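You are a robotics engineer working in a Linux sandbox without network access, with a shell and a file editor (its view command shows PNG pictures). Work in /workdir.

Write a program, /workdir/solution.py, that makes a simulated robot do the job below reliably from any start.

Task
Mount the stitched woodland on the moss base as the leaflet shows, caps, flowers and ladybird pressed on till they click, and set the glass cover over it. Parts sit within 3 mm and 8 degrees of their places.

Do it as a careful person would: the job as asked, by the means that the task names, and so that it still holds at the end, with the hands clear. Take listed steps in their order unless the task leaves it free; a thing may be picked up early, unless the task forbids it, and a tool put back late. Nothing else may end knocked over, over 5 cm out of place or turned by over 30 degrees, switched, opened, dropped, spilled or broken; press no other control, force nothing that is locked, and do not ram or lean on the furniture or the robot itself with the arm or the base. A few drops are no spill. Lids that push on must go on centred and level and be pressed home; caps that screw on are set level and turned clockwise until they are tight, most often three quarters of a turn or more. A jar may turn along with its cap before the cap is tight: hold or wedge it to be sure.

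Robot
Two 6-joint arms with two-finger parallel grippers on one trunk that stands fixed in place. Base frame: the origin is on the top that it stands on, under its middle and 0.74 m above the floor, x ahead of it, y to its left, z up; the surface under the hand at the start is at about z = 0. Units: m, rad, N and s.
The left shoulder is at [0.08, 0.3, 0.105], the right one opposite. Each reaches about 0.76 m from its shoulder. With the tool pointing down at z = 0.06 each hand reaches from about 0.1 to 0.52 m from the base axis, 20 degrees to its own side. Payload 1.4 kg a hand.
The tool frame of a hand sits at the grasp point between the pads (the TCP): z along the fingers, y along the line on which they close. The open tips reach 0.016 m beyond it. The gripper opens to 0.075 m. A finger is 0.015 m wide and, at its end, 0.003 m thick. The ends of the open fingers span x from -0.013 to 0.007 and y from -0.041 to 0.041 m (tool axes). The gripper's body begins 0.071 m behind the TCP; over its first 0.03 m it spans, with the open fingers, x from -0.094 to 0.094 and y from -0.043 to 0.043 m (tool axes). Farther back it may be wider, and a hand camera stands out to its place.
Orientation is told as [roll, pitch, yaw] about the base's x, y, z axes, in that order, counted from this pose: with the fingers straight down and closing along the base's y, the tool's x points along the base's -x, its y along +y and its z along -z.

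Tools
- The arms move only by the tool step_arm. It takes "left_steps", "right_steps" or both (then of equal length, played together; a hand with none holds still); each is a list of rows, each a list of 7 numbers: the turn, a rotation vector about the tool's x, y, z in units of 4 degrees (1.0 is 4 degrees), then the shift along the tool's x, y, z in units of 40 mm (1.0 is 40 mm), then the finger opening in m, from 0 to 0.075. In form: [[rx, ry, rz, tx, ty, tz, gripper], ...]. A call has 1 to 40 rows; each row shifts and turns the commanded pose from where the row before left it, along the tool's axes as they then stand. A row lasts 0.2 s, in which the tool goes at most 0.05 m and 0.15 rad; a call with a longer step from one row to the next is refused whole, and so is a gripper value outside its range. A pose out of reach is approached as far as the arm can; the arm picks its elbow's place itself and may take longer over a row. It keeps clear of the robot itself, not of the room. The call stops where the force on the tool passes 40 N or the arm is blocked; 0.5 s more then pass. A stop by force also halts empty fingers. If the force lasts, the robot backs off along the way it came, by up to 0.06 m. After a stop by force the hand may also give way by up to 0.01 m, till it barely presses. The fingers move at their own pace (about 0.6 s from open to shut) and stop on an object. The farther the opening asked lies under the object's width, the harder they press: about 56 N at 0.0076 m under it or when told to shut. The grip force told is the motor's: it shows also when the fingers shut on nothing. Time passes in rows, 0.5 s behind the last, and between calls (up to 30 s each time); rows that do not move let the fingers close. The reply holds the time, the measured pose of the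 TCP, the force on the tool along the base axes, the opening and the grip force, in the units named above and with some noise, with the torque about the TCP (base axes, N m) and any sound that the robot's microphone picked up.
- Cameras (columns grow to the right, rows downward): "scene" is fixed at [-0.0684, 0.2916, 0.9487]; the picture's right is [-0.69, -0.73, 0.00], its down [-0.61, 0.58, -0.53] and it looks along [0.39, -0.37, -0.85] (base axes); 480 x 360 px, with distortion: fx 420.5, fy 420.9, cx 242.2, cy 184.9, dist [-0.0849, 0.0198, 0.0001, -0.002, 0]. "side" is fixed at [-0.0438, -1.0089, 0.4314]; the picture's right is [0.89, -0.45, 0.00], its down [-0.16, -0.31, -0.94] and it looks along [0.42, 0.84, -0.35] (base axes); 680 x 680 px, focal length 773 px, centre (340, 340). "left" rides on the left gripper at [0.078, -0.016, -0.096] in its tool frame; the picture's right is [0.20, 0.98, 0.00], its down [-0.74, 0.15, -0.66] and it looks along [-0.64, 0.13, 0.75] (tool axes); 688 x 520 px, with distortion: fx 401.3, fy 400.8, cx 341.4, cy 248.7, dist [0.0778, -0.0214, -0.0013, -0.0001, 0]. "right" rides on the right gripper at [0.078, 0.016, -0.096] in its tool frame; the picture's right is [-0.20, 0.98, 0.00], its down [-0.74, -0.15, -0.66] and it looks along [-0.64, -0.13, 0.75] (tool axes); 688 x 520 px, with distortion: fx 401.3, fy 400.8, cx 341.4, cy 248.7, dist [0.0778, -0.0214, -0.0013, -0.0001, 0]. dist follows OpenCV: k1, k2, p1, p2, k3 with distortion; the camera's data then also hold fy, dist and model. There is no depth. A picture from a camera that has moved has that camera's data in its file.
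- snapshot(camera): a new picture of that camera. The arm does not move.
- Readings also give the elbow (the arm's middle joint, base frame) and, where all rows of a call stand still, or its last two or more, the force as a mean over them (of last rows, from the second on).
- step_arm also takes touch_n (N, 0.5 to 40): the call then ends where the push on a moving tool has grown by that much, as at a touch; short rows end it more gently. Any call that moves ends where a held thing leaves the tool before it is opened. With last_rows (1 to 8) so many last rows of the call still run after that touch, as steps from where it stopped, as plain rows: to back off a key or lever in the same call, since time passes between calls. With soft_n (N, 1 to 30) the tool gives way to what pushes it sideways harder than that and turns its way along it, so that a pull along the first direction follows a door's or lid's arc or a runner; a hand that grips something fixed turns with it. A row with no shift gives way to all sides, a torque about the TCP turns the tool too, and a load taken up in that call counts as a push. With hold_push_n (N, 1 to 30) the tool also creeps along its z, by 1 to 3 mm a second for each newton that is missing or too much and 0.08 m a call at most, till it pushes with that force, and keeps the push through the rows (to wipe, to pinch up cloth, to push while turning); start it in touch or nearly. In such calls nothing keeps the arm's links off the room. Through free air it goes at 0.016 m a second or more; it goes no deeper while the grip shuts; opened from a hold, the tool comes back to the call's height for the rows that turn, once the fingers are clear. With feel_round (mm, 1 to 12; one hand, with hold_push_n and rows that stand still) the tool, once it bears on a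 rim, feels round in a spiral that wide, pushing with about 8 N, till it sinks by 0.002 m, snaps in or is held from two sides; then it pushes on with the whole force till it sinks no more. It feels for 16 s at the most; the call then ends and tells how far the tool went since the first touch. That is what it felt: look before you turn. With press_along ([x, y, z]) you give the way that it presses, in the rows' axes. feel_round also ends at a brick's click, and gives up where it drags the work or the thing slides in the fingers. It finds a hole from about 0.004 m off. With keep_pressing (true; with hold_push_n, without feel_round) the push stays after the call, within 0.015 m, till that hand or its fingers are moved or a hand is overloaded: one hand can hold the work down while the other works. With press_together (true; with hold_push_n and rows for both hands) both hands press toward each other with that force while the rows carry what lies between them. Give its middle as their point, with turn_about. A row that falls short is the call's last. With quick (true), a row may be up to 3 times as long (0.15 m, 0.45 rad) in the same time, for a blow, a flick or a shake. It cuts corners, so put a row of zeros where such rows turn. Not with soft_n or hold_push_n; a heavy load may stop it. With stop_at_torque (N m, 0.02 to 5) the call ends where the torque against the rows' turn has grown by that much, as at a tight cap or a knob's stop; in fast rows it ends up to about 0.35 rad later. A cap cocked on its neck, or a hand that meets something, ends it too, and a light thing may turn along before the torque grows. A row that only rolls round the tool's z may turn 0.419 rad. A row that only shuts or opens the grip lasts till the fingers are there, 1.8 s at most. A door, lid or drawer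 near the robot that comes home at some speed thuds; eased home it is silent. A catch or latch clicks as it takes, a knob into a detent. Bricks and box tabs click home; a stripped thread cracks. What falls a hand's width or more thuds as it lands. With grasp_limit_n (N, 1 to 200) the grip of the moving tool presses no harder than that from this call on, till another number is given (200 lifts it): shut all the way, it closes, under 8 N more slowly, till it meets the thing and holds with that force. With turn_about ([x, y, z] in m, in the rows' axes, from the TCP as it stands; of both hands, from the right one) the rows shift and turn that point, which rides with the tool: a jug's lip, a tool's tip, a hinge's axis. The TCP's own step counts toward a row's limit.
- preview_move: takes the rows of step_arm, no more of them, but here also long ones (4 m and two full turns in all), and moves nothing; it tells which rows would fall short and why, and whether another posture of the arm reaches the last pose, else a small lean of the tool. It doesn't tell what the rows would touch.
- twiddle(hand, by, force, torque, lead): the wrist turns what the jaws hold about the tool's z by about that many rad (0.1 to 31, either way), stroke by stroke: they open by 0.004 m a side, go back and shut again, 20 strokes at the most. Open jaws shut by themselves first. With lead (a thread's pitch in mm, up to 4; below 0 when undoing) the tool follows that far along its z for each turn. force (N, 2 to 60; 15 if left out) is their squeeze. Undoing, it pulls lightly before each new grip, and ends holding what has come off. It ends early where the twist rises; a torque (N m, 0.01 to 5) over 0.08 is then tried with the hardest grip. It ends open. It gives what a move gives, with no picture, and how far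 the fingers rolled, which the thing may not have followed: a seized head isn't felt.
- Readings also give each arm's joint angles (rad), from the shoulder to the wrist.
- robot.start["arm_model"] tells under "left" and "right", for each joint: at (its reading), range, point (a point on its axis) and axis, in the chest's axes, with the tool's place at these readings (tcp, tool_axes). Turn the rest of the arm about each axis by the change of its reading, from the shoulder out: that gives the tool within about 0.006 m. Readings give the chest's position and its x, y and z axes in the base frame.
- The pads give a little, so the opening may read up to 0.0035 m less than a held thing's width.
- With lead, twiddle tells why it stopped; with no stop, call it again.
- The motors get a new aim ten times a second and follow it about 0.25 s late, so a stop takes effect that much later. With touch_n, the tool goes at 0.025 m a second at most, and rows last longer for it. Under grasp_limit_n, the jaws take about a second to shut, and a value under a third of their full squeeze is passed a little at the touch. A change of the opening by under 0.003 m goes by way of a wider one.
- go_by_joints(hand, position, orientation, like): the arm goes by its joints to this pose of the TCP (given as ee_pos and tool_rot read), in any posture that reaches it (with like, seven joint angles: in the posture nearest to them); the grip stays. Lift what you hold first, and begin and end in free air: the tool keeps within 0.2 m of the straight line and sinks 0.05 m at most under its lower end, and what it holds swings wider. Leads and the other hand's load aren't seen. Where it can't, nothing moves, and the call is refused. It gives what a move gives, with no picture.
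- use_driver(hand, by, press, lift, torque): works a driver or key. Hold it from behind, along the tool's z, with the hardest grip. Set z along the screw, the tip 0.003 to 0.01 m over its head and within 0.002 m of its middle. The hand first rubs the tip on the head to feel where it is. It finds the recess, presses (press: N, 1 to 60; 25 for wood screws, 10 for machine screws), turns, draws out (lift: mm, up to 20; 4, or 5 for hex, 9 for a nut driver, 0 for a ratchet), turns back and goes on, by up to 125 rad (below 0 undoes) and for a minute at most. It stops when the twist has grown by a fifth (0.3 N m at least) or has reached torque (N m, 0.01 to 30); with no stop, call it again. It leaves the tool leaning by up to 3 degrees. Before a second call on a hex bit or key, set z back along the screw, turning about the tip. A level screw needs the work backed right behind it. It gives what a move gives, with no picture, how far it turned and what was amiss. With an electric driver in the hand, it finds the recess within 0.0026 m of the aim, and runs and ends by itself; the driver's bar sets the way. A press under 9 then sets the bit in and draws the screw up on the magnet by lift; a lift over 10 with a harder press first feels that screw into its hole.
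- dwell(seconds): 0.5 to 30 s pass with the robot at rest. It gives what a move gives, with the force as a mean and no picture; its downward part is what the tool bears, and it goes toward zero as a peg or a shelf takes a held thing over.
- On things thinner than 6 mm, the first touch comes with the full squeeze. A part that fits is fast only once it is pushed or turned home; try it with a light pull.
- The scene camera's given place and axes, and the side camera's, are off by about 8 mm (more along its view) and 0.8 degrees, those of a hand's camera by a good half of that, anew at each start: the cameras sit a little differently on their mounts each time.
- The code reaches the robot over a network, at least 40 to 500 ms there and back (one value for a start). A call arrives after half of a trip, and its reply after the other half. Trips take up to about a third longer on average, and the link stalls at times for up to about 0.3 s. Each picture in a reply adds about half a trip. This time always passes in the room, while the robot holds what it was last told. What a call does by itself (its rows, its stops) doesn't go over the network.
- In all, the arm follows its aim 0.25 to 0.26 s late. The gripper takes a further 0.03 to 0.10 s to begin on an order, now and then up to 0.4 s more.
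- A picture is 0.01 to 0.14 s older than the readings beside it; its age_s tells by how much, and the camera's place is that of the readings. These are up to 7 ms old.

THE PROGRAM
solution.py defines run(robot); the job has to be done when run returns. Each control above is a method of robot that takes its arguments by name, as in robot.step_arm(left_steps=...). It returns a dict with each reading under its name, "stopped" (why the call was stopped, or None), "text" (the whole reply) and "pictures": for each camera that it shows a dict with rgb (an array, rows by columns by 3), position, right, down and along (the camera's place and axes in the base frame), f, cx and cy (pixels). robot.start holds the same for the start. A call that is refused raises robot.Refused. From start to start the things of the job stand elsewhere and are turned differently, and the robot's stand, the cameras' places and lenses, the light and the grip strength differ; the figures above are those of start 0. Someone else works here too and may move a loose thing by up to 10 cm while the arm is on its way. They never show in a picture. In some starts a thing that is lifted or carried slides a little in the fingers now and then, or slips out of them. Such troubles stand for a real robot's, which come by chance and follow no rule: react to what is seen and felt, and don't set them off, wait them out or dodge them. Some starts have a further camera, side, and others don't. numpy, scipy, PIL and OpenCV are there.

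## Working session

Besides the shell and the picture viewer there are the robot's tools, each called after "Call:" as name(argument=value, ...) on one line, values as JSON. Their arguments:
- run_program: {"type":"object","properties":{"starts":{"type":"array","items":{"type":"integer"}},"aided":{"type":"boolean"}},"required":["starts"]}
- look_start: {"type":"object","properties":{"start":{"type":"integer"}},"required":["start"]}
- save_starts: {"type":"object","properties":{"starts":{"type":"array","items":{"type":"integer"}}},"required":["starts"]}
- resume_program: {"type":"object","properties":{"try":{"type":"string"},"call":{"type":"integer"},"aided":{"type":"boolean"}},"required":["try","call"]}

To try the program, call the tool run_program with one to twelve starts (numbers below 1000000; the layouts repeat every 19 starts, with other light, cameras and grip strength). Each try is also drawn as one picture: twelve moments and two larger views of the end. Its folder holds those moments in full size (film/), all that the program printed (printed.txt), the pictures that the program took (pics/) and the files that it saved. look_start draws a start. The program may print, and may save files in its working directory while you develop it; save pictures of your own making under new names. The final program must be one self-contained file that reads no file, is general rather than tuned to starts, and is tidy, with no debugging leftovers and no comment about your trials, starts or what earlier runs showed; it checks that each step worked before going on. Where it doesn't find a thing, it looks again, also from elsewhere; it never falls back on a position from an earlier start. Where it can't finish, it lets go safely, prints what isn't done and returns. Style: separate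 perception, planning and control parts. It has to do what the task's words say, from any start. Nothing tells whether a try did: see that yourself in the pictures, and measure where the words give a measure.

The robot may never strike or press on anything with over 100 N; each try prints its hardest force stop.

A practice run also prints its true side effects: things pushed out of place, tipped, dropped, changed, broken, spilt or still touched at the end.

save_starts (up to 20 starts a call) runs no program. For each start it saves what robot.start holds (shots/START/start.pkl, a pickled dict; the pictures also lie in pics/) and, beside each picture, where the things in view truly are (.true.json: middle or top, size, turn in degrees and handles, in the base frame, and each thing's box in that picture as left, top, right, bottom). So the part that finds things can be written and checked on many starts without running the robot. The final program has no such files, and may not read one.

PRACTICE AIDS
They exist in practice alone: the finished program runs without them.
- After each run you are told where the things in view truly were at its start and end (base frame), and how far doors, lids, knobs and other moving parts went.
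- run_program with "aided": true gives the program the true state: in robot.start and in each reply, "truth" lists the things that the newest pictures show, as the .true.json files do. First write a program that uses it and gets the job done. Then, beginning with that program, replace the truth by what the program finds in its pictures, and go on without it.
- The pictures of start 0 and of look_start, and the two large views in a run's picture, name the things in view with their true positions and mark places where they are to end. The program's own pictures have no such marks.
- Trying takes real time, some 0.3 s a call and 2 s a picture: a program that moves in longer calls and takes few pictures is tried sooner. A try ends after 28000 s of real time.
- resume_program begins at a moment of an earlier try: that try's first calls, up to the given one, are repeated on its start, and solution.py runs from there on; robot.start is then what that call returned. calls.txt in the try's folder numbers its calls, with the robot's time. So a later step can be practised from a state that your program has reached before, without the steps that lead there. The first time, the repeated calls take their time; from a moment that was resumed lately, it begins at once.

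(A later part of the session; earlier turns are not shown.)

```bash
cd /workdir && cat src/00_head.py src/10_geometry.py src/20_arm_model.py
```

```text
"""Mounts the stitched woodland on its moss base and sets the glass cover over it.

The file is in six parts: geometry, models of the robot and the kit, perception, planning,
control, and the job itself.  Lengths are in metres, angles in radians, poses are 4x4 matrices.
"""
import base64
import io
import itertools
import zlib
from contextlib import suppress
from dataclasses import dataclass, replace
from functools import cached_property, lru_cache

import cv2
import numpy as np
from numpy.lib.stride_tricks import sliding_window_view
from scipy.ndimage import distance_transform_edt
from scipy.sparse.csgraph import dijkstra
from scipy.spatial import ConvexHull
from scipy.spatial.distance import cdist

# =============================================================================================
# Geometry
# =============================================================================================

MM = 1e-3
DEG = np.pi / 180
X, Y, Z = np.eye(3)
norm = np.linalg.norm


def unit(v):
    return v / np.maximum(norm(v, axis=-1, keepdims=True), 1e-12)


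def wrap(angle):
    return (angle + np.pi) % (2 * np.pi) - np.pi


def shift(v):
    """Pure translation(s)."""
    v = np.asarray(v, float)
    pose = np.tile(np.eye(4), v.shape[:-1] + (1, 1))
    pose[..., :3, 3] = v
    return pose


def _axis_turn(i, j, angle):
    angle = np.asarray(angle, float)
    pose = np.tile(np.eye(4), angle.shape + (1, 1))
    pose[..., i, i] = pose[..., j, j] = np.cos(angle)
    pose[..., j, i] = np.sin(angle)
    pose[..., i, j] = -pose[..., j, i]
    return pose


def turn_x(angle):
    return _axis_turn(1, 2, angle)


def turn_y(angle):
    return _axis_turn(2, 0, angle)


def turn_z(angle):
    return _axis_turn(0, 1, angle)


def turn(vector):
    """Pure rotation from a rotation vector."""
    pose = np.eye(4)
    pose[:3, :3] = cv2.Rodrigues(np.array(vector, float))[0]
    return pose


def turn_vector(pose):
    return cv2.Rodrigues(np.ascontiguousarray(pose[:3, :3]))[0].ravel()


def turn_onto(a, b):
    """The shortest rotation that takes direction a to direction b."""
    axis = np.cross(a, b)
    angle = np.arctan2(norm(axis), a @ b)
    if norm(axis) < 1e-9:
        axis = np.cross(a, X if abs(a[0]) < 0.9 else Y)
    return turn(unit(axis) * angle)


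def angle_between(a, b):
    return np.arccos(np.clip(np.sum(unit(a) * unit(b), -1), -1, 1))


def inverse(pose):
    out = np.zeros_like(pose)
    out[..., :3, :3] = np.swapaxes(pose[..., :3, :3], -1, -2)
    out[..., :3, 3:] = -out[..., :3, :3] @ pose[..., :3, 3:]
    out[..., 3, 3] = 1
    return out


def apply(pose, points):
    """Transforms a point or an (n, 3) array of points by a pose or a batch of poses."""
    points = np.asarray(points)
    if points.ndim == 1:
        return pose[..., :3, :3] @ points + pose[..., :3, 3]
    return points @ np.swapaxes(pose[..., :3, :3], -1, -2) + pose[..., None, :3, 3]


def about(point, rotation):
    """A rotation whose axis passes through the point."""
    return shift(point) @ rotation @ shift(-np.asarray(point, float))


def heading(pose):
    return np.arctan2(pose[..., 1, 0], pose[..., 0, 0])


def least_squares(residuals, start, rounds=8, step=1e-4):
    """Damped Gauss-Newton with numeric derivatives, for unknowns scaled to about one."""
    x = np.array(start, float)
    r = residuals(x)
    for _ in range(rounds):
        slope = np.stack([(residuals(x + d) - r) / step for d in np.eye(len(x)) * step], 1)
        move = -np.linalg.solve(slope.T @ slope + 1e-9 * np.eye(len(x)), slope.T @ r)
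        for share in (1.0, 0.3, 0.1):
            trial = residuals(x + share * move)
            if trial @ trial < r @ r:
                break
        else:
            break
        gain = r @ r - trial @ trial
        x, r = x + share * move, trial
        if gain < 1e-3:
            break
    return x


def soften(residual, scale):
    """Reshapes residuals so that their squares follow a Cauchy loss, which discounts outliers."""
    return np.sign(residual) * scale * np.sqrt(np.log1p((residual / scale) ** 2))


# =============================================================================================
# Models: the arms
# =============================================================================================

SIDES = {"left": 1, "right": -1}
UPPER_ARM, FOREARM, WRIST_LINK = 0.264, np.array([0.245, 0.0, 0.060]), 0.074
SHOULDER_OFFSET = 0.02
WRIST_TO_TOOL = turn_y(np.pi / 2) @ shift([0.044, 0.0, 0.1664])
TOOL_DOWN = turn_y(np.pi)
FULL_OPENING = 0.075
PADS = 0.011 * Z                     # where the fingers hold a part, in the tool's frame

# Joints, alike for both arms: swivel, shoulder, elbow, wrist pitch, wrist yaw, roll.
JOINT_LOW = np.array([-2.58, -1.535, 0.035, -1.535, -1.535, -2.059])
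JOINT_HIGH = np.array([2.58, 2.059, 3.054, 1.535, 1.535, 2.059])

CAMERA_MOUNT = {1: shift([0.0783, -0.01625, -0.09625]) @ turn([-0.5993, -0.4881, 1.3047]),
                -1: shift([0.0783, 0.01625, -0.09625]) @ turn([-0.5150, -0.6328, 1.6903])}


def swivel_point(side):
    return np.array([0.06, 0.3 * side, 0.105])


def link_frames(side, q):
    """Frames of upper arm, forearm, wrist link and tool for joint angles q (may be a batch)."""
    q = np.moveaxis(np.asarray(q, float), -1, 0)
    upper = shift(swivel_point(side)) @ turn_z(q[0]) @ shift(X * SHOULDER_OFFSET) @ turn_y(q[1])
    fore = upper @ shift(Z * UPPER_ARM) @ turn_y(q[2] - np.pi / 2)
    wrist = fore @ shift(FOREARM) @ turn_y(q[3])
    tool = wrist @ shift(X * WRIST_LINK) @ turn_z(q[4]) @ turn_x(q[5]) @ WRIST_TO_TOOL
    return upper, fore, wrist, tool


def forward(side, q):
    return link_frames(side, q)[3]


def backward(side, tool):
    """Elbow-up joint angles for tool pose(s); NaN where the arm is too short."""
    flange = tool @ inverse(WRIST_TO_TOOL)
    w = flange[..., :3, 3] - swivel_point(side)
    swivel = np.arctan2(w[..., 1], w[..., 0])
    local = turn_z(-swivel) @ flange
    yaw = np.arcsin(np.clip(local[..., 1, 0], -1, 1))
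    pitch = np.arctan2(-local[..., 2, 0], local[..., 0, 0])
    rest = turn_z(-yaw) @ turn_y(-pitch) @ local
    roll = np.arctan2(rest[..., 2, 1], rest[..., 1, 1])
    out = np.hypot(w[..., 0], w[..., 1]) - SHOULDER_OFFSET - WRIST_LINK * np.cos(pitch)
    up = w[..., 2] + WRIST_LINK * np.sin(pitch)
    fore = norm(FOREARM)
    cosine = (out ** 2 + up ** 2 - UPPER_ARM ** 2 - fore ** 2) / (2 * UPPER_ARM * fore)
    bend = np.arccos(np.where(abs(cosine) < 1, cosine, np.nan))
    shoulder = np.arctan2(out, up) - np.arctan2(fore * np.sin(bend),
                                                UPPER_ARM + fore * np.cos(bend))
    elbow = bend + np.arctan2(FOREARM[2], FOREARM[0])
    return np.stack([swivel, shoulder, elbow, pitch - shoulder - elbow + np.pi / 2, yaw, roll], -1)


def gravity_torques(q):
    """Torque of the arm's own weight about each joint, in N m."""
    upper, fore, wrist, tool = link_frames(1, q)
    centre = apply(wrist, X * WRIST_LINK)
    weights = [(13.7, apply(upper, Z * UPPER_ARM / 2)), (9.8, apply(fore, FOREARM / 2)),
               (4.6, apply(wrist, [0.0555, 0, 0.05])), (10.8, apply(tool, [-0.0376, 0, -0.1187]))]
    hinges = [(frame[..., :3, 3], frame[..., :3, 1]) for frame in (upper, fore, wrist)]
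    hinges.append((centre, wrist[..., :3, 2]))
    torques = np.zeros(np.shape(q))
    for j, (point, axis) in enumerate(hinges):
        moment = sum(weight * (place - point) for weight, place in weights[j:])
        torques[..., j + 1] = axis[..., 1] * moment[..., 0] - axis[..., 0] * moment[..., 1]
    return torques


class Kinematics:
    """Where a hand and its camera truly are, given the motors' angles.

    The errors are joint offsets, sag under gravity, a shift and lean of the whole arm, and the
    camera's seat on its mount.  They are given in units of their expected spread.
    """

    USUAL = MM * np.r_[[0] * 6,  1.1, 2, 6, 13,  0, 0, -4,  0, -17.5,  0, 0, -1,  0, 0, 0]
    SPREAD = MM * np.r_[15, 10, 40, 35, 30, 45,  0.6, 4, 5, 5,  3, 3, 2,  3, 4,  4, 3, 4,  4, 4, 4]

    def __init__(self, side, errors=None):
        self.side = side
        self.errors = np.zeros(len(self.SPREAD)) if errors is None else errors
        e = self.USUAL + self.errors * self.SPREAD
        self.offsets = e[:6]
        self.sag = np.r_[0, e[6:10], 0]
        self.stand = shift(e[10:13]) @ about(swivel_point(side), turn([e[13], e[14], 0]))
        self.mount = shift(e[15:18]) @ CAMERA_MOUNT[side] @ turn(e[18:21])

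    def frames(self, q, torques=None):
        torques = gravity_torques(q) if torques is None else torques
        angles = q + self.offsets + self.sag * torques
        return [self.stand @ frame for frame in link_frames(self.side, angles)]

    def tool(self, q, torques=None):
        return self.frames(q, torques)[3]

    def motors(self, tool):
        """Motor angles that bring the tool to the pose(s); NaN where it is out of reach."""
        angles = backward(self.side, inverse(self.stand) @ tool) - self.offsets
        q = angles - self.sag * gravity_torques(angles)
        return angles - self.sag * gravity_torques(q)

    def jacobian(self, q, point):
        """How a point given in the tool's frame moves with each joint."""
        places = apply(self.tool(q + np.eye(7, 6) * 1e-5), point)
        return (places[:6] - places[6]).T / 1e-5


def joint_room(q):
    """How far the joints are from their ends and from singular postures; negative if beyond."""
    wrist = apply(link_frames(1, q)[2], X * WRIST_LINK) - swivel_point(1)
    outward = wrist[..., 0] * np.cos(q[..., 0]) + wrist[..., 1] * np.sin(q[..., 0])
    room = np.minimum(q - JOINT_LOW, JOINT_HIGH - q).min(-1)
    return np.nan_to_num(np.minimum(room, np.minimum(q[..., 2] - 0.5, 4 * outward - 0.2)), nan=-1.0)


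# The robot's bulk, as balls (x, y, z, radius).  A finger's y counts from its gripping face.
FINGER_BALLS = MM * np.array([
    [5, 1.6, 14.5, 1.7], [-2, 1.6, 14.5, 1.7], [4, 2.5, 7, 2.7], [-2, 2.5, 7, 2.7],
    [-8, 2.5, 7, 2.7], [3, 3.5, -2, 3.7], [-6, 3.5, -2, 3.7], [-15, 3.5, -2, 3.7],
    [2, 4.5, -13, 5], [-11, 4.5, -13, 5], [-24, 4.5, -13, 5], [0, 7, -26, 7.5], [-16, 7, -26, 7.5],
    [-33, 7, -26, 7.5], [-3, 11, -42, 11], [-24, 11, -42, 11], [-46, 11, -42, 11],
    [-4, 15, -60, 15], [-32, 15, -60, 15], [-60, 15, -54, 15], [-86, 15, -60, 15]])
PALM_BALLS = MM * np.array(
    [[x, y, -78, 18] for x in (-8, -44, -82) for y in (-33, -11, 11, 33)]
    + [[-44, 0, z, 35] for z in (-105, -135, -166, -195)]
    + [[x, 0, -119, 13] for x in (0, 20, 40, 60)])
LINK_BALLS = (np.array([[0, 0, z, 0.05] for z in np.linspace(0.12, UPPER_ARM, 4)]),
              np.array([[x, 0, FOREARM[2], 0.046] for x in np.linspace(0.03, FOREARM[0], 6)]),
              np.array([[0.03, 0, 0.035, 0.04], [0.065, 0, 0.075, 0.048], [0.07, 0, 0.1, 0.04]]))


def hand_balls(side, opening):
    finger = FINGER_BALLS + [0, opening / 2, 0, 0]
    camera = [0.086, -0.016 * side, -0.107, 0.024]
    return np.vstack([finger, finger * [1, -1, 1, 1], PALM_BALLS, camera])


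def placed(pose, balls):
    """Balls moved by a pose or by a batch of poses."""
    centres = apply(pose, balls[:, :3])
    return np.concatenate([centres, np.broadcast_to(balls[:, 3:], centres.shape[:-1] + (1,))], -1)


def ball_gaps(balls, others):
    """For each of the balls, its gap to the nearest of the others."""
    squares = (np.sum(balls[..., :3] ** 2, -1)[..., None] + np.sum(others[:, :3] ** 2, -1)
               - 2 * balls[..., :3] @ others[:, :3].T)
    return (np.sqrt(np.maximum(squares, 0)) - others[:, 3]).min(-1) - balls[..., 3]


def self_gap(side, q):
    """The gap between a hand and its own upper arm."""
    upper, _, _, tool = link_frames(side, q)
    balls = hand_balls(side, FULL_OPENING / 2)
    x, y, z = np.moveaxis(apply(inverse(upper) @ tool, balls[:, :3]), -1, 0)
    distance = np.sqrt(x ** 2 + y ** 2 + (z - np.clip(z, 0, UPPER_ARM)) ** 2)
    return (distance - 0.05 - balls[:, 3]).min(-1)
```

```bash
cd /workdir && cat src/30_kit.py src/35_scene.py
```

```text
# =============================================================================================
# Models: the kit
# =============================================================================================

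# The base's frame lies on the moss, x to the right and y to the back as seen from its name plate.
BASE_HEIGHT, PLINTH_HEIGHT, HOLDER_HEIGHT = 0.034, 0.018, 0.018
BASE_RADIUS, MOSS_RADIUS, COVER_RADIUS = 0.106, 0.089, 0.094
SOCKETS = MM * np.array([[-50.2, 8.4, 0], [-55.7, -41.3, 0], [0.2, 32.7, 0], [-23.1, -20.1, 0],
                         [17.6, -18.7, 0], [59.1, -1.5, 0], [41.7, -52.3, 0], [-45.1, 52.1, 0],
                         [44.3, 45.1, 0], [-10.3, -58.7, 0]])
FIRST_SLOT = 7
HOLDER_SIZE = np.array([0.226, 0.270])
PEG_LENGTH = 12 * MM

MATERIALS = ("other", "table", "holder", "base", "robot", "knob", "brass", "wood", "stalk", "stem",
             "collar", "dark frond", "light frond", "nut", "husk", "shell", "snail", "red", "brown",
             "yellow", "ladybird", "calyx", "white", "blue")
MATERIAL = {name: index for index, name in enumerate(MATERIALS)}
OTHER, TABLE, HOLDER, BASE, ROBOT = range(5)


def lathe(material, *profile):
    """A convex, round piece from (radius, z) pairs in mm."""
    angles = np.arange(24) * np.pi / 12
    return MATERIAL[material], MM * np.array([[r * np.cos(a), r * np.sin(a), z]
                                              for r, z in profile for a in angles])


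def slab(material, *corners):
    """A convex piece from (x, y, z) corners in mm, mirrored in y."""
    return MATERIAL[material], MM * np.array([[x, s * y, z] for x, y, z in corners for s in (1, -1)])


def block(material, *corners):
    """A convex piece from (x, y, z) corners in mm, mirrored in x and y."""
    return slab(material, *[(s * x, y, z) for x, y, z in corners for s in (1, -1)])


def dome(material, radius, wall, height):
    return lathe(material, (radius, 0), *[(radius * np.cos(a), wall + (height - wall) * np.sin(a))
                                          for a in np.linspace(0, np.pi / 2, 7)])


@dataclass(eq=False)
class Shape:
    """A stack of convex pieces (material, corners); its frame is at its foot, with z up."""
    kind: str
    pieces: list

    @cached_property
    def corners(self):
        return np.vstack([corners for _, corners in self.pieces])

    @cached_property
    def height(self):
        return self.corners[:, 2].max()

    @property
    def middle(self):
        return Z * self.height / 2

    @property
    def has_peg(self):
        return self.pieces[0][0] == MATERIAL["wood"]

    @property
    def is_round(self):
        return self.kind not in ("fern", "snail")

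    @property
    def weight(self):
        """In N, as far as the arms feel it."""
        return 2.5 if self.kind == "cover" else 0.0

    @cached_property
    def without_peg(self):
        return Shape(self.kind, self.pieces[self.has_peg:])

    @cached_property
    def rests(self):
        """The ways in which the shape can rest on level ground, the upright one first."""
        tilts = {"fern": [0, 93], "snail": [0, 90, -90], "acorn": [0, 92], "stalk": [0, 93],
                 "stem": [0, 90], "cover": [0], "flower": [0, 66, 170]}.get(self.kind, [0, 90, 180])
        turns = turn_x(np.array(tilts) * DEG)
        return shift(-Z * apply(turns, self.corners)[..., 2:].min(1)) @ turns

    def spins(self, loose=False):
        """The turns about its own axis that leave the shape as it is.

        With loose, also those that closing fingers undo.
        """
        if self.is_round:
            return turn_z(np.arange(24) * np.pi / 12)
        slack = np.array([0, -7, 7, -14, 14] if loose else [0]) * DEG
        return turn_z(np.r_[slack, slack + np.pi] if self.kind == "fern" else slack)

    def nearest_alike(self, seat, pose):
        """Of the poses in which the shape looks as it does at the seat, the nearest to the pose."""
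        if self.is_round:
            upright = turn_onto(pose[:3, 2], seat[:3, 2]) @ pose
            return seat @ turn_z(heading(inverse(seat) @ upright))
        return max(seat @ self.spins(), key=lambda alike: alike[:3, 0] @ pose[:3, 0])

    @cached_property
    def hulls(self):
        return [ConvexHull(corners) for _, corners in self.pieces]

    def gaps(self, balls):
        """How far at least each ball, given in the shape's frame, is from the shape."""
        return np.min([(balls[:, :3] @ hull.equations[:, :3].T + hull.equations[:, 3]).max(1)
                       for hull in self.hulls], 0) - balls[:, 3]

    @cached_property
    def balls(self):
        """A few balls that together fill the shape and stand out from it only a little."""
        balls = []
        for (_, corners), hull in zip(self.pieces, self.hulls):
            pitch = max(1.5 * MM, (hull.volume / 900) ** (1 / 3))
            axes = [np.linspace(low, high, 2 * int((high - low) / pitch / 2) + 3)
                    for low, high in zip(corners.min(0), corners.max(0))]
            points = np.vstack([np.stack(np.meshgrid(*axes), -1).reshape(-1, 3), corners])
            depth = -(points @ hull.equations[:, :3].T + hull.equations[:, 3]).max(1)
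            points, radii = points[depth > -1e-6], depth[depth > -1e-6] + 0.6 * pitch
            covers = cdist(points, points) < radii[:, None] + 0.6 * pitch
            while covers.size:
                best = covers.sum(1).argmax()
                balls.append([*points[best], radii[best]])
                covers = covers[:, ~covers[best]]
        return np.array(balls)


ROUND_PEG = lathe("wood", (3, 0), (4, 1), (4, 12))
FLAT_PEG = block("wood", (6.2, 1.8, 0), (7, 2.5, 0.8), (7, 2.5, 12))


def stud(height):
    return lathe("wood", (3, height - 7), (3, height - 1), (2.1, height))


def stalk_shape(height):
    return Shape("stalk", [ROUND_PEG, lathe("stalk", (8.3, 12), (8.5, 14), (8.2, 17), (6.7, 25)),
                           lathe("stalk", (6.7, 25), (6.5, height - 7)), stud(height)])


def stem_shape(height):
    return Shape("stem", [ROUND_PEG, lathe("stem", (7, 12), (7, 15), (4.9, 18)),
                          lathe("stem", (4.9, 18), (4.9, height - 11)),
                          lathe("stem", (4.9, height - 11), (6.6, height - 8.7), (6.6, height - 7)),
                          stud(height)])


def fern_shape(frond, height):
    return Shape("fern", [
        FLAT_PEG,
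        block("collar", (8.2, 4.2, 12), (10, 4.4, 13.7), (8.4, 6, 13.7), (10, 4.4, 22.6),
              (8.4, 6, 22.6), (8.2, 4.2, 24.3)),
        block(frond, (2.5, 2, 24.3), (8, 2.5, 31), (15, 0.5, 35), (2.5, 2.3, height - 6),
              (1, 1, height))])


def acorn_shape():
    return Shape("acorn", [ROUND_PEG, lathe("husk", (6.2, 12), (9.7, 17), (9.7, 24)),
                           lathe("nut", (8.4, 24), (8.4, 32), (6.3, 38.8), (1.2, 42))])


def snail_shape():
    return Shape("snail", [
        FLAT_PEG,
        slab("snail", (-20, 0.5, 14), (-14, 2, 12), (-13, 4.5, 14.7), (-10, 2, 18), (0, 4, 12),
             (0, 7, 15.3), (4, 3, 19), (14, 3, 12), (14, 5.6, 15.3), (15, 2.5, 18), (20, 1.5, 15.3)),
        slab("shell", (-11.7, 3.5, 26), (-10.8, 3.5, 30), (-8, 3.5, 33.7), (-3.5, 3.3, 35.8),
             (2, 3.3, 34.8), (5.8, 3.3, 31.3), (7.3, 3.3, 27.5), (-1, 3.3, 20), (-4.5, 3.5, 19),
             (-8.5, 3.5, 19.8), (-11, 3.5, 22.3), (-7, 6.7, 23), (-7, 6.7, 29), (0, 6.7, 31),
             (3, 6.7, 27))])


def cap_shape(colour, radius, height, *more):
    return Shape("cap", [dome(colour, radius, 8, height), *more])


def flower_shape(colour):
    return Shape("flower", [lathe("calyx", (8.7, 0), (12, 10.5)),
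                            lathe(colour, (12, 10.5), (14.3, 12.5), (11, 14.5), (3.5, 17))])


def ladybird_shape():
    return Shape("ladybird", [lathe("ladybird", (9, 0), (9, 7.5), (7.6, 10.3), (4.5, 12.6),
                                    (0, 13.3))])


def cover_shape():
    return Shape("cover", [dome("other", 95, 90, 148),
                           lathe("knob", (9, 156), (13.5, 160), (13.5, 177), (8, 181))])


@dataclass(eq=False)
class Part:
    name: str
    shape: Shape
    seat: object = None              # a socket's index, or the name of the part it is pressed on
    pose: np.ndarray = None
    mounted: bool = False
    failures: int = 0

    @property
    def middle(self):
        return apply(self.pose, self.shape.middle)


def make_kit():
    """The parts in the order of the leaflet."""
    return [Part("inner acorn", acorn_shape(), 3), Part("outer acorn", acorn_shape(), 6),
            Part("snail", snail_shape(), 9),
            Part("short stalk", stalk_shape(45), 4), Part("medium stalk", stalk_shape(65), 0),
            Part("tall stalk", stalk_shape(87), 2),
            Part("tall fern", fern_shape("dark frond", 99), 7),
            Part("short fern", fern_shape("light frond", 81), 8),
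            Part("short stem", stem_shape(53), 1), Part("tall stem", stem_shape(79), 5),
            Part("yellow cap", cap_shape("yellow", 17, 17.5), "short stalk"),
            Part("white flower", flower_shape("white"), "short stem"),
            Part("brown cap", cap_shape("brown", 21, 20), "medium stalk"),
            Part("blue flower", flower_shape("blue"), "tall stem"),
            Part("red cap", cap_shape("red", 26, 23, lathe("brass", (2.2, 23), (2.2, 26.2), (1.4, 27))),
                 "tall stalk"),
            Part("ladybird", ladybird_shape(), "red cap"),
            Part("cover", cover_shape())]


# =============================================================================================
# Models: the scene as it is believed to be
# =============================================================================================

# The raster on which things that are not of the kit are mapped.
CLUTTER_CORNER, CLUTTER_PITCH, CLUTTER_CELLS = np.array([-0.2, -1.1, 0.0]), 0.01, (115, 220, 45)


@dataclass(eq=False)
class Hand:
    """The state of one arm."""
    name: str
    kinematics: Kinematics
    q: np.ndarray = None
    opening: float = FULL_OPENING
    load: Part = None
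    hold: np.ndarray = None          # the load's pose in the tool's frame
    grip: object = None              # the Grip in which it took the load
    balance: np.ndarray = None       # the colour gains of its camera

    @property
    def side(self):
        return SIDES[self.name]

    @property
    def tool(self):
        return self.kinematics.tool(self.q)

    def balls(self, q):
        """The bulk of hand, load and arm at the joint angles q (may be a batch)."""
        *links, tool = self.kinematics.frames(q)
        balls = [placed(tool, hand_balls(self.side, self.opening))]
        if self.load is not None:
            balls.append(placed(tool @ self.hold, self.load.shape.balls))
        return np.concatenate(balls + list(map(placed, links, LINK_BALLS)), -2)


def prism_distance(outside, above):
    """Distance to an upright solid, from how far points are outside its outline and over it."""
    return np.where((outside > 0) & (above > 0), np.hypot(outside, above),
                    np.maximum(outside, above))


class Scene:
    def __init__(self):
        self.hands = {name: Hand(name, Kinematics(side)) for name, side in SIDES.items()}
        self.parts = make_kit()
        self.base = None
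        self.holder = None
        self.clutter = None
        self.sought = list(self.parts)

    def other(self, hand):
        return self.hands["left" if hand.name == "right" else "right"]

    def part(self, name):
        return next(part for part in self.parts if part.name == name)

    def bearer(self, part):
        """The part onto which this one is pressed, if any."""
        return self.part(part.seat) if isinstance(part.seat, str) else None

    def seat(self, part):
        """The pose in which the part is to end."""
        bearer = self.bearer(part)
        if bearer:
            return bearer.pose @ shift(Z * bearer.shape.pieces[-1][1][:, 2].min())
        if part.seat is None:
            return self.base @ shift(Z * (PLINTH_HEIGHT - BASE_HEIGHT))
        return self.base @ shift(SOCKETS[part.seat] - Z * PEG_LENGTH)

    def is_seated(self, part):
        seat = part.shape.nearest_alike(self.seat(part), part.pose)
        return (norm(apply(part.pose - seat, part.shape.middle)) < 3 * MM
                and norm(turn_vector(inverse(seat) @ part.pose)) < 8 * DEG)

    def move_base(self, pose):
        """Moves the base with all that is mounted on it."""
        for part in self.parts:
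            if part.mounted:
                part.pose = pose @ inverse(self.base) @ part.pose
        self.base = pose

    def exposed(self, shape, pose):
        """What shows of a shape at the pose: its peg may be sunk in the base or the holder."""
        return shape.without_peg if self.ground_distance(apply(pose, 5 * MM * Z)) < 0 else shape

    def resting(self):
        """The parts whose place is known and that no hand holds."""
        loads = [hand.load for hand in self.hands.values()]
        return [part for part in self.parts if part.pose is not None and part not in loads]

    def is_taken(self, shape, pose):
        """Whether a shape at the pose would lie deep in a part whose place is known."""
        balls = placed(pose, shape.balls)
        return any(ball_gaps(balls, placed(part.pose, part.shape.balls)).min()
                   < (-0.03 if "cover" in (shape.kind, part.shape.kind) else -8 * MM)
                   for part in self.resting())

    def set_clutter(self, heights):
        levels = np.arange(CLUTTER_CELLS[2]) * CLUTTER_PITCH
        free = levels >= heights[..., None]
        self.clutter = ((distance_transform_edt(free) - 1) * CLUTTER_PITCH).astype(np.float32)

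    def outside_holder(self, points):
        local = abs(apply(inverse(self.holder), points)[..., :2]) - HOLDER_SIZE / 2
        return prism_distance(local[..., 0], local[..., 1])

    def table_room(self, points):
        """How far points on the table are from the base and the holder."""
        room = norm(points[..., :2] - self.base[:2, 3], axis=-1) - BASE_RADIUS
        return room if self.holder is None else np.minimum(room, self.outside_holder(points))

    def ground_distance(self, points):
        """How far points are from the table, the base and the holder."""
        gap = z = points[..., 2]
        if self.base is not None:
            radius = norm(points[..., :2] - self.base[:2, 3], axis=-1)
            gap = np.minimum(gap, prism_distance(radius - MOSS_RADIUS, z - BASE_HEIGHT))
            gap = np.minimum(gap, prism_distance(radius - BASE_RADIUS, z - PLINTH_HEIGHT))
        if self.holder is not None:
            gap = np.minimum(gap, prism_distance(self.outside_holder(points), z - HOLDER_HEIGHT))
        return gap

    def fixed_distance(self, points):
        """How far points are from the robot's stand, the clutter and where sought parts may be."""
        x, y, z = np.moveaxis(points, -1, 0)
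        feet = prism_distance(np.hypot(x - 0.06, abs(y) - 0.3) - 0.05, z - 0.10)
        mast = np.hypot(x + 0.32 * np.maximum(z - 0.06, 0), y) - np.where(z < 0.08, 0.045, 0.035)
        plates = prism_distance(prism_distance(abs(x - 0.06) - 0.042, abs(abs(y) - 0.3) - 0.106),
                                z - 0.026)
        gap = np.minimum(plates, np.minimum(feet, mast))
        unseen = [part.shape.height for part in self.sought if part.pose is None]
        if unseen:
            off_feet = np.hypot(x - 0.06, abs(y) - 0.3)
            gap = np.minimum(gap, z - np.minimum(max(unseen) + 0.01, off_feet + 0.03))
        return np.minimum(gap, self.clutter_distance(points))

    def clutter_distance(self, points):
        cells = np.rint((points - CLUTTER_CORNER) / CLUTTER_PITCH).astype(int)
        index = np.ravel_multi_index(np.moveaxis(cells, -1, 0), CLUTTER_CELLS, mode="clip")
        return self.clutter.ravel()[index]
```

```bash
cd /workdir && cat src/60_paths.py src/62_grips.py
```

```text
# =============================================================================================
# Planning: free space, paths and points of view
# =============================================================================================

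JOINT_MARGIN = 0.05
TRAVEL_GAP = 0.02
JOINT_LEVERS = np.array([0.45, 0.45, 0.35, 0.26, 0.2, 0.14])


class Trouble(Exception):
    """A step could not be planned, or did not turn out as planned."""


class NoWay(Trouble):
    """There is no free path."""


class Lost(Trouble):
    """A part is not where it was believed to be."""


class Slipped(Trouble):
    """A part does not lie in the hand as it was believed to."""


class BaseMoved(Trouble):
    """The base is not where it was believed to be."""


class Space:
    """The room that one hand, in the given state, has among everything else."""

    def __init__(self, scene, hand, ignore=(), other="as it stands", berth=0.0):
        self.scene, self.hand = scene, hand
        self.groups = [placed(part.pose, part.shape.balls) for part in scene.resting()
                       if part not in ignore]
        other = scene.other(hand) if other == "as it stands" else other
        if other is not None:
            balls = other.balls(other.q) + [0, 0, 0, berth]
            links = sum(map(len, LINK_BALLS))
            self.groups += [balls[:-links], balls[-links:] + [0, 0, 0, 0.025]]
        self.bounds = []
        for group in self.groups:
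            middle = (group[:, :3].min(0) + group[:, :3].max(0)) / 2
            self.bounds.append((middle, np.max(norm(group[:, :3] - middle, axis=1) + group[:, 3])))

    def gaps(self, balls, ground_slack=0.0):
        """For each ball, its gap to the nearest obstacle; exact up to a few centimetres."""
        flat = balls.reshape(-1, 4)
        gaps = np.minimum(self.scene.ground_distance(flat[:, :3]) + ground_slack,
                          self.scene.fixed_distance(flat[:, :3])) - flat[:, 3]
        centres, reach = flat[:, :3].copy(), flat[:, 3] + 1.5 * TRAVEL_GAP
        squares = np.sum(centres ** 2, 1)
        for group, (middle, radius) in zip(self.groups, self.bounds):
            near = np.flatnonzero(squares - centres @ (2 * middle) + middle @ middle
                                  < (radius + reach) ** 2)
            for some in np.array_split(near, 1 + len(near) // 4000):
                gaps[some] = np.minimum(gaps[some], ball_gaps(flat[some], group))
        return gaps.reshape(balls.shape[:-1])

    def margins(self, postures):
        """For each row of joint angles, the arm's least gap to anything and its least height."""
        result = np.full((len(postures), 2), -1.0)
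        valid = np.flatnonzero(joint_room(postures) > 0)
        for some in np.array_split(valid, 1 + len(valid) // 300):
            if len(some):
                balls = self.hand.balls(postures[some])
                gaps = np.minimum(self.gaps(balls).min(-1), self_gap(self.hand.side, postures[some]))
                result[some] = np.c_[gaps, (balls[..., 2] - balls[..., 3]).min(-1)]
        return result

    def clearance(self, postures):
        return self.margins(postures)[:, 0]

    def postures(self, tools):
        """Joint angles for the tool poses, NaN where they come too near the joints' ends."""
        q = self.hand.kinematics.motors(tools)
        return np.where((joint_room(q) > JOINT_MARGIN)[..., None], q, np.nan)


def plan_path(space, goal, rng):
    """Corners of a path in joint space from where the hand is to the goal (a lazy roadmap).

    Away from its ends, the path keeps a gap to everything and runs above all loose parts.
    """
    ends = np.array([space.hand.q, goal])
    ends[0] = np.clip(ends[0], JOINT_LOW + 0.002, JOINT_HIGH - 0.002)
    end_margins = space.margins(ends) - 2 * MM

    def passable(a, b, strictness):
        way = np.linspace(a, b, 3 + int(abs(b - a) @ JOINT_LEVERS / 0.02))
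        from_ends = norm((way[:, None] - ends) * JOINT_LEVERS, axis=-1)[..., None]
        needed = np.minimum(np.array([TRAVEL_GAP, 0.11]) * (0.4 + 0.6 * strictness),
                            (end_margins + from_ends * [0.2, 0.25] * strictness).min(1))
        return all(np.all(space.margins(way[k::3]) >= needed[k::3]) for k in (1, 2, 0))

    if passable(*ends, 1.0):
        return [goal]
    for count, spread, strictness in ((40, 0.3, 1.0), (100, 0.5, 0.5), (200, 0.6, 0.1)):
        tools = space.hand.kinematics.tool(ends)
        backed = [shift(Z * up) @ tools @ shift(-Z * back)
                  for up, back in ((0.04, 0), (0.1, 0), (0, 0.03), (0, 0.06), (0, 0.1))]
        raised = [ends - [0, lift, bend, 0, 0, 0]
                  for lift, bend in ((0.15, 0), (0.35, 0), (0, 0.4), (0.3, 0.4))]
        between = ends[0] + (ends[1] - ends[0]) * np.clip(rng.uniform(-0.3, 1.3, (count, 1)), 0, 1)
        scattered = between + rng.normal([0, -0.7, -0.5, 0, 0, 0], 1, (count, 6)) * spread
        nodes = np.vstack([space.postures(np.concatenate(backed)), *raised, scattered])
        nodes = nodes[joint_room(nodes) > JOINT_MARGIN]
        free = space.clearance(nodes) > min(TRAVEL_GAP, end_margins[:, 0].min() + 5 * MM)
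        nodes = np.vstack([ends, nodes[free]])
        lengths = norm((nodes[:, None] - nodes) * JOINT_LEVERS, axis=-1) + 0.05
        checked = set()
        for _ in range(2 * count):
            before = dijkstra(lengths, indices=0, return_predecessors=True)[1]
            if before[1] < 0:
                break
            route = [1]
            while route[0] != 0:
                route.insert(0, before[route[0]])
            for edge in zip(route, route[1:]):
                if edge not in checked and not passable(*nodes[list(edge)], strictness):
                    lengths[edge] = lengths[edge[::-1]] = np.inf
                    break
                checked.add(edge)
            else:
                return list(nodes[route[1:]])
    raise NoWay(f"no free way for the {space.hand.name} hand")


def hidden_share(eyes, targets, balls):
    """For each eye, the share of the target points that the balls hide from it."""
    hidden = np.zeros((len(targets), len(eyes)), bool)
    for row, target in zip(hidden, targets):
        lines, offsets = eyes - target, balls[:, :3] - target
        along = np.clip(unit(lines) @ offsets.T, 0, norm(lines, axis=1)[:, None])
        squares = np.sum(offsets ** 2, 1) - 2 * along * (unit(lines) @ offsets.T) + along ** 2
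        row[:] = np.any(squares < (balls[:, 3] + 1.5 * MM) ** 2, 1)
    return hidden.mean(0)


def next_place(scene, views, hints, tried, near):
    """Where to look next for a part: at a hint, or else where the table has been seen least."""
    def tries(points):
        return np.exp(-(cdist(points, np.reshape(tried, (-1, 3))) / 0.06) ** 2).sum(1)

    if hints and tries(np.array(hints)).min() < 1.5:
        return hints[tries(np.array(hints)).argmin()]
    cells = table_cells()[::2, ::2].reshape(-1, 3)
    cells = cells[(cells[:, 0] > 0) & (norm(abs(cells) - 0.3 * Y, axis=1) < 0.75)]
    cells = cells[scene.clutter_distance(cells + 0.05 * Z) > 0]
    seen = sum(view.material_at(view.project(cells)) != ROBOT for view in views) + 2 * tries(cells)
    near, spread = (scene.base[:3, 3], 0.4) if near is None else (near, 0.12)
    return cells[np.argmin(seen + norm(cells - near, axis=1) / spread)]


def plan_looks(space, targets, liking, rng, distances, ignore=(), count=8000):
    """Postures from which the camera sees the target points, best first.

    liking rates the vectors from the targets to the camera; higher is better.  The parts to
    ignore are those that are looked at.
    """
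    hand, middle = space.hand, np.mean(targets, 0)
    around = (turn_z(rng.uniform(-np.pi, np.pi, count))
              @ turn_y(np.pi / 2 + np.arcsin(rng.uniform(0.05, 1, count)))
              @ shift(-Z * rng.uniform(*distances, (count, 1)))
              @ turn_z(rng.uniform(-np.pi, np.pi, count)))
    # The camera aims past the targets, which then show above the finger tips.
    cameras = shift(middle) @ around @ turn_x(-rng.uniform(0.15, 0.35, count))
    postures = space.postures(cameras @ inverse(hand.kinematics.mount))
    valid = ~np.isnan(postures[:, 0])
    eyes, postures = cameras[valid, :3, 3], postures[valid]
    score = liking(eyes - middle) - 0.3 * norm((postures - hand.q) * JOINT_LEVERS, axis=1)
    other = space.scene.other(hand)
    screens = Space(space.scene, hand, ignore, replace(other, load=None)).groups
    score -= 3 * hidden_share(eyes, targets, np.vstack(screens))
    for some in np.array_split(np.argsort(-score), 1 + len(score) // 40):
        yield from postures[some][space.clearance(postures[some]) > TRAVEL_GAP]


# =============================================================================================
# Planning: grips, and how a part gets from where it lies to its seat
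# =============================================================================================

GRIP_PITCHES = DEG * np.r_[-160, -140, -125, -110:111:10, 125, 140, 160, 180]
HANDOVER_COST, SET_DOWN_COST = 4.0, 3.0
FINGER_CORNERS = MM * np.array([[x, y, 16] for x in (-3.5, 6.5) for y in (0, 3)])


@dataclass(eq=False)
class Grip:
    """A way of holding a shape."""
    pose: np.ndarray                 # the tool's pose in the shape's frame
    width: float
    retreat: np.ndarray              # the tool's step back to where the fingers are clear
    cost: float = 0.0                # how poorly it holds
    mounting_cost: float = 0.0       # how poorly it serves to put the part in its seat


@dataclass(eq=False)
class Reach:
    """How a hand takes or leaves a part in some grip at some place."""
    cost: float = np.inf
    tool: np.ndarray = None
    opening: float = FULL_OPENING
    shortfall: float = 0.0           # how much less deeply than the grip says the fingers go


def grip_places(shape):
    """Where the pads may close on a shape: x, z, turn about z, width (mm, degrees), two costs."""
    top = shape.height / MM
    return {
        "acorn": [(0, 21.5, 0, 19.4, 0, 0), (0, 31, 0, 16.8, 0.6, 0), (0, 4, 0, 8, 0.3, np.inf)],
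        "stalk": [(0, z, 0, 13.3, 0.01 * abs(z - 45), 0) for z in np.arange(top - 14, 30, -16)]
                 + [(0, 15, 0, 17, 0.5, 1), (0, 4, 0, 8, 0.5, np.inf)],
        "stem": [(0, z, 0, 9.8, 0, 0) for z in {28, top - 25}]
                + [(0, top - 14, 0, 13.2, 0.5, 0), (0, 4, 0, 8, 0.5, np.inf)],
        "fern": [(0, z, 0, 5.6, 0.004 * z, 0.01 * z) for z in (38, 50, top - 18)]
                + [(0, z, 90, 20, 0, 0) for z in (16, 19.5)]
                + [(0, 18, 0, 12, 0, 0), (0, 3, 0, 5, 0.3, np.inf)],
        "snail": [(-2.5, 27, a, 13.4, 0, 0) for a in (0, 180)]
                 + [(0, 4.5, a, 14 if a % 180 else 5, 0.3, np.inf) for a in (0, 90, 180, 270)]
                 + [(-2.2, 28, a, 19, 1.0, 1.0) for a in (90, 270)],
        "cap": [(0, 7, 0, 2 * shape.corners[:, 0].max() / MM, 0, 0)],
        "flower": [(0, 11, 0, 28.6, 0, 0), (0, 4, 0, 22, 1.5, 1.0)],
        "ladybird": [(0, 7, 0, 18, 0, 0)],
        "cover": [(0, 168, 0, 27, 0, 0)],
    }[shape.kind]


def sight_cost(tool):
    """How poorly the camera of a tool, posed in a shape's frame, sees the shape's foot."""
    camera = tool @ CAMERA_MOUNT[1]
    slant = np.arctan2(np.cross(tool[:3, 1], -Z) @ camera[:3, 3], camera[2, 3])
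    _, down, along = inverse(camera)[:3, 3]
    return min(((slant - 28 * DEG) / (22 * DEG)) ** 2, 5) + 20 * (down < -0.5 * along)


@lru_cache(maxsize=None)
def grips_of(shape):
    """The grips in which the pads close on the intended place and nothing else is in the way."""
    grips, radii = [], shape.balls[:, 3]
    depth = 5 * MM if shape.kind == "cover" else 11 * MM
    for (x, z, spin, width, *costs), pitch in itertools.product(grip_places(shape), GRIP_PITCHES):
        pose = (shift(MM * np.array([x, 0, z])) @ turn_z(spin * DEG) @ turn_y(pitch) @ TOOL_DOWN
                @ shift(-Z * depth))
        across, side, along = apply(inverse(pose), shape.balls[:, :3]).T
        between = (along < 0.016) & (across < 0.008) & (across > along - 0.02)
        body = hand_balls(0, width * MM + 2 * MM)
        if np.all((abs(side) + radii)[between] < (width / 2 + 1.8) * MM) \
                and shape.gaps(placed(pose, body[body[:, 2] < -0.03])).min() > 0:
            extent = (along - radii)[abs(across) < radii + 0.012].min()
            grips.append(Grip(pose, width * MM, shift(-Z * min(0.026 - extent, 0.06)), costs[0],
                              costs[1] + (shape.kind != "cover") * sight_cost(pose)))
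    return grips


def entry_of(shape):
    """How far above its seat a shape begins to engage."""
    return MM * (12 if shape.has_peg else {"ladybird": 4, "cover": 16}.get(shape.kind, 7))


def lift_of(shape):
    """The step up from its seat to where a shape is clear."""
    return Z * (0.145 if shape.kind == "cover" else 0.026 if shape.has_peg else 0.018)


def plan_reaches(scene, hand, part, pose, grips, ignore=()):
    """For each grip, the best way of taking or leaving the part at the pose."""
    shape, space = part.shape, Space(scene, hand, [part, *ignore], other=None)
    spins = shape.spins(loose=pose is part.pose)
    askew = 0 if shape.is_round else 4 * abs(spins[:, 1, 0])
    foot = scene.ground_distance(apply(pose, shape.corners)).min()
    foot = foot if abs(foot) < 8 * MM else 0

    # Finger tips that would meet the ground take the part less deeply.
    tools = pose @ spins @ np.array([grip.pose for grip in grips])[:, None]
    backs = np.zeros(tools.shape[:2])
    for grip, some, back in zip(grips, tools, backs):
        corners = FINGER_CORNERS + Y * (grip.width / 2 + 4 * MM)
        heights = scene.ground_distance(apply(some, np.vstack([corners, corners * [1, -1, 1]])))
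        back[:] = np.maximum(foot - heights.min(1), 0) / np.maximum(-some[:, 2, 2], 0.1)
    tools = tools @ shift(-Z * backs[..., None])
    retreats = np.array([grip.retreat[:3, 3] for grip in grips])[:, None]
    stages = [tools @ shift(share * retreats) for share in (0, 0.5, 1)]
    postures = space.postures(np.stack(stages + [shift(lift_of(shape)) @ tools], 2))
    costs = (np.arccos(-tools[..., 2, 2].clip(-1, 1)) ** 2 * 0.8 + (backs / (2.5 * MM)) ** 2 + askew
             + 0.08 / np.maximum(joint_room(postures).min(-1), 1e-6))
    reaches = [Reach() for _ in grips]
    for k, grip in enumerate(grips):
        valid = np.flatnonzero((costs[k] < 9) & (backs[k] < 3.6 * MM) & (tools[k, :, 2, 2] < 0.1))
        if len(valid):
            q = postures[k, valid]
            balls = replace(hand, load=None, opening=grip.width + 7 * MM).balls(q)
            doubt = 0.04 * (norm(balls[..., :3] - balls[..., :1, :3], axis=-1) - grip.width).clip(0)
            gaps = (space.gaps(balls, 4 * MM - foot) - doubt).min(-1)
            gap = np.minimum(gaps, self_gap(hand.side, q)).min(1)
            total = costs[k, valid] + grip.cost + 4 * MM / np.maximum(gap, 1e-6)
            j = total.argmin()
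            if gap[j] > MM:
                reaches[k] = Reach(total[j], tools[k, valid[j]],
                                   grip.width + 6 * MM + min(gap[j], 7 * MM), backs[k, valid[j]])
    return reaches


def costs_of(reaches):
    return np.array([reach.cost for reach in reaches])


def pairing_costs(shape, side, grip):
    """For one hand's grip, how awkward each grip and spin of the other hand is at the same time."""
    grips, spins = grips_of(shape), shape.spins()
    first = placed(grip.pose, hand_balls(side, grip.width + 6 * MM))
    costs = np.full((len(grips), len(spins)), np.inf)
    for k, second in enumerate(grips):
        tools = spins @ second.pose
        apart = tools[:, :3, 2] @ grip.pose[:3, 2] < 0.2
        if shape.is_round:
            apart[1::2] = False
        if apart.any():
            balls = np.vstack([hand_balls(-side, second.width)[:2 * len(FINGER_BALLS)],
                               hand_balls(-side, second.width + 0.016)])
            doubt = 0.2 * np.maximum(-balls[:, 2] - 0.01, 0)
            gap = np.maximum((ball_gaps(placed(tools[apart], balls), first) - doubt).min(1), 1e-6)
            costs[k, apart] = np.where(gap > 3 * MM, second.cost + 0.01 / gap, np.inf)
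    return costs


def plan_meeting(scene, giver, offset, rng):
    """A posture of the giver, in mid-air, at which the other tool can be at the offset from its own."""
    taker = replace(scene.other(giver), opening=FULL_OPENING)
    count = 6000
    tools = (shift(rng.uniform([0.2, -0.15, 0.14], [0.5, 0.15, 0.38], (count, 3)))
             @ turn_z(rng.uniform(-np.pi, np.pi, count)) @ turn_y(np.arccos(rng.uniform(-1, 1, count)))
             @ turn_z(rng.uniform(-np.pi, np.pi, count)))[:, None]
    spaces = Space(scene, giver, other=None), Space(scene, taker, other=None)
    stages = shift([0 * Z, -0.045 * Z])
    giving, taking = spaces[0].postures(tools @ stages), spaces[1].postures(tools @ offset @ stages)
    room = np.minimum(joint_room(giving), joint_room(taking)).min(1)
    for k in np.argsort(-room)[:60]:
        if room[k] > 0.1 and spaces[0].clearance(giving[k]).min() > TRAVEL_GAP \
                and spaces[1].clearance(taking[k]).min() > TRAVEL_GAP:
            return giving[k, 0]
    return None


def free_spots(scene, part, rest, hands, rng, shun=None):
    """Resting poses on the table, clear of other things and handy for the hands, best first."""
    count = 800
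    spots = (shift(rng.uniform([0.12, -0.7, 0], [0.55, 0.7, 0], (count, 3)))
             @ turn_z(rng.uniform(-np.pi, np.pi, count)) @ rest)
    places = apply(spots, part.shape.middle)
    room = np.minimum(
        Space(scene, hands[0], [part], other=None).gaps(placed(spots, part.shape.balls), np.inf).min(1),
        scene.table_room(apply(spots, part.shape.corners[::3])).min(1))
    cost = np.max([abs(norm((places - swivel_point(hand.side))[:, :2], axis=1) - 0.3)
                   for hand in hands], 0) - 5 * np.minimum(room, 0.035)
    if shun is not None:
        cost -= 3 * np.minimum(norm(places - shun, axis=1), 0.12 + part.shape.height)
    order = np.argsort(cost)
    return spots[order[room[order] > 0.012]]


@dataclass
class Route:
    """The first stage of a part's way: who takes it how, and what is done with it then."""
    cost: float = np.inf
    hand: Hand = None
    grip: Grip = None
    pick: Reach = None
    spot: np.ndarray = None          # where it is set down, if so
    takers: list = None              # the grips in which the other hand may take it over, if so


class RoutePlanner:
    """Finds the cheapest way to bring a part from where it is, held or not, to its seat."""

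    def __init__(self, scene, part, rng, ignore=()):
        self.scene, self.part, self.rng, self.ignore = scene, part, rng, ignore
        self.grips, self.best = grips_of(part.shape), Route()
        self.mounting = lru_cache(self.mounting)

    def costs(self, hand, pose, grips):
        return costs_of(plan_reaches(self.scene, hand, self.part, pose, grips, self.ignore))

    def mounting(self, hand, grip=None):
        grips = [grip] if grip else self.grips
        return (self.costs(hand, self.scene.seat(self.part), grips)
                + [grip.mounting_cost for grip in grips])

    def offer(self, route, cost, **details):
        if route.cost + cost < self.best.cost:
            self.best = replace(route, cost=route.cost + cost, **details)

    def beginnings(self):
        """The ways in which a hand has, or can get, hold of the part, cheapest first."""
        part, routes = self.part, []
        for hand in self.scene.hands.values():
            if hand.load is part:
                return [Route(0.0, hand, replace(hand.grip, pose=inverse(hand.hold), cost=0.0))]
        for hand in self.scene.hands.values():
            picks = plan_reaches(self.scene, hand, part, part.pose, self.grips, self.ignore)
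            routes += [Route(pick.cost + self.rng.uniform(0, 0.5 * part.failures), hand, grip, pick)
                       for grip, pick in zip(self.grips, picks) if pick.cost < np.inf]
        return sorted(routes, key=lambda route: route.cost)

    def plan(self):
        routes = self.beginnings()
        for route in routes:
            self.offer(route, self.mounting(route.hand)[self.grips.index(route.grip)] if route.pick
                       else self.mounting(route.hand, route.grip)[0])
        distinct = {(route.hand, route.grip.width, round(route.grip.pose[2, 0])): route
                    for route in routes[::-1]}
        for route in sorted(distinct.values(), key=lambda route: route.cost)[:6]:
            self.try_set_down(route)
            self.try_handover(route)
        return self.best

    def try_set_down(self, route):
        """Offers to stand the part on the table, to be taken anew by either hand."""
        shape = self.part.shape
        detour = SET_DOWN_COST + 60 * shape.height * shape.has_peg
        if shape.has_peg and shape.height > 0.05:
            return
        for hand in self.scene.hands.values():
            if route.cost + detour < self.best.cost - 1 > self.mounting(hand).min() + detour:
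                for spot in free_spots(self.scene, self.part, np.eye(4), [route.hand, hand],
                                       self.rng)[:3 if shape.is_round else 8]:
                    down = self.costs(route.hand, spot, [route.grip])[0]
                    if down < np.inf:
                        onward = self.costs(hand, spot, self.grips) + self.mounting(hand)
                        self.offer(route, detour + down / 2 + onward.min(), spot=spot)

    def try_handover(self, route):
        """Offers to pass the part to the other hand, which mounts it or passes it back."""
        shape, hand, other = self.part.shape, route.hand, self.scene.other(route.hand)
        if shape.kind == "cover" or route.cost + HANDOVER_COST + 1 > self.best.cost:
            return
        taking = pairing_costs(shape, hand.side, route.grip)
        onward = self.mounting(other).copy()
        if (taking.min(1) + onward).min() > HANDOVER_COST + 2:
            for k in np.argsort(taking.min(1))[:14]:
                back = pairing_costs(shape, other.side, self.grips[k]).min(1) + self.mounting(hand)
                onward[k] = min(onward[k], HANDOVER_COST + back.min())
        totals = HANDOVER_COST + taking + onward[:, None]
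        order = [np.unravel_index(k, totals.shape) for k in np.argsort(totals, None)[:12]]
        self.offer(route, totals.min(), takers=[
            replace(self.grips[k], pose=shape.spins()[spin] @ self.grips[k].pose)
            for k, spin in order if totals[k, spin] < np.inf])

    def plan_aside(self, shun):
        """The cheapest way to put the part, resting as it does, down well away from a point."""
        part = self.part
        rest = min(part.shape.rests, key=lambda rest: abs(rest[2, 2] - part.pose[2, 2])
                   + 0.1 * abs(rest[2, 1] - part.pose[2, 1]))
        for route in self.beginnings()[:4]:
            for spot in free_spots(self.scene, part, rest, [route.hand], self.rng, shun)[:4]:
                self.offer(route, self.costs(route.hand, spot, [route.grip])[0], spot=spot)
        return self.best
```

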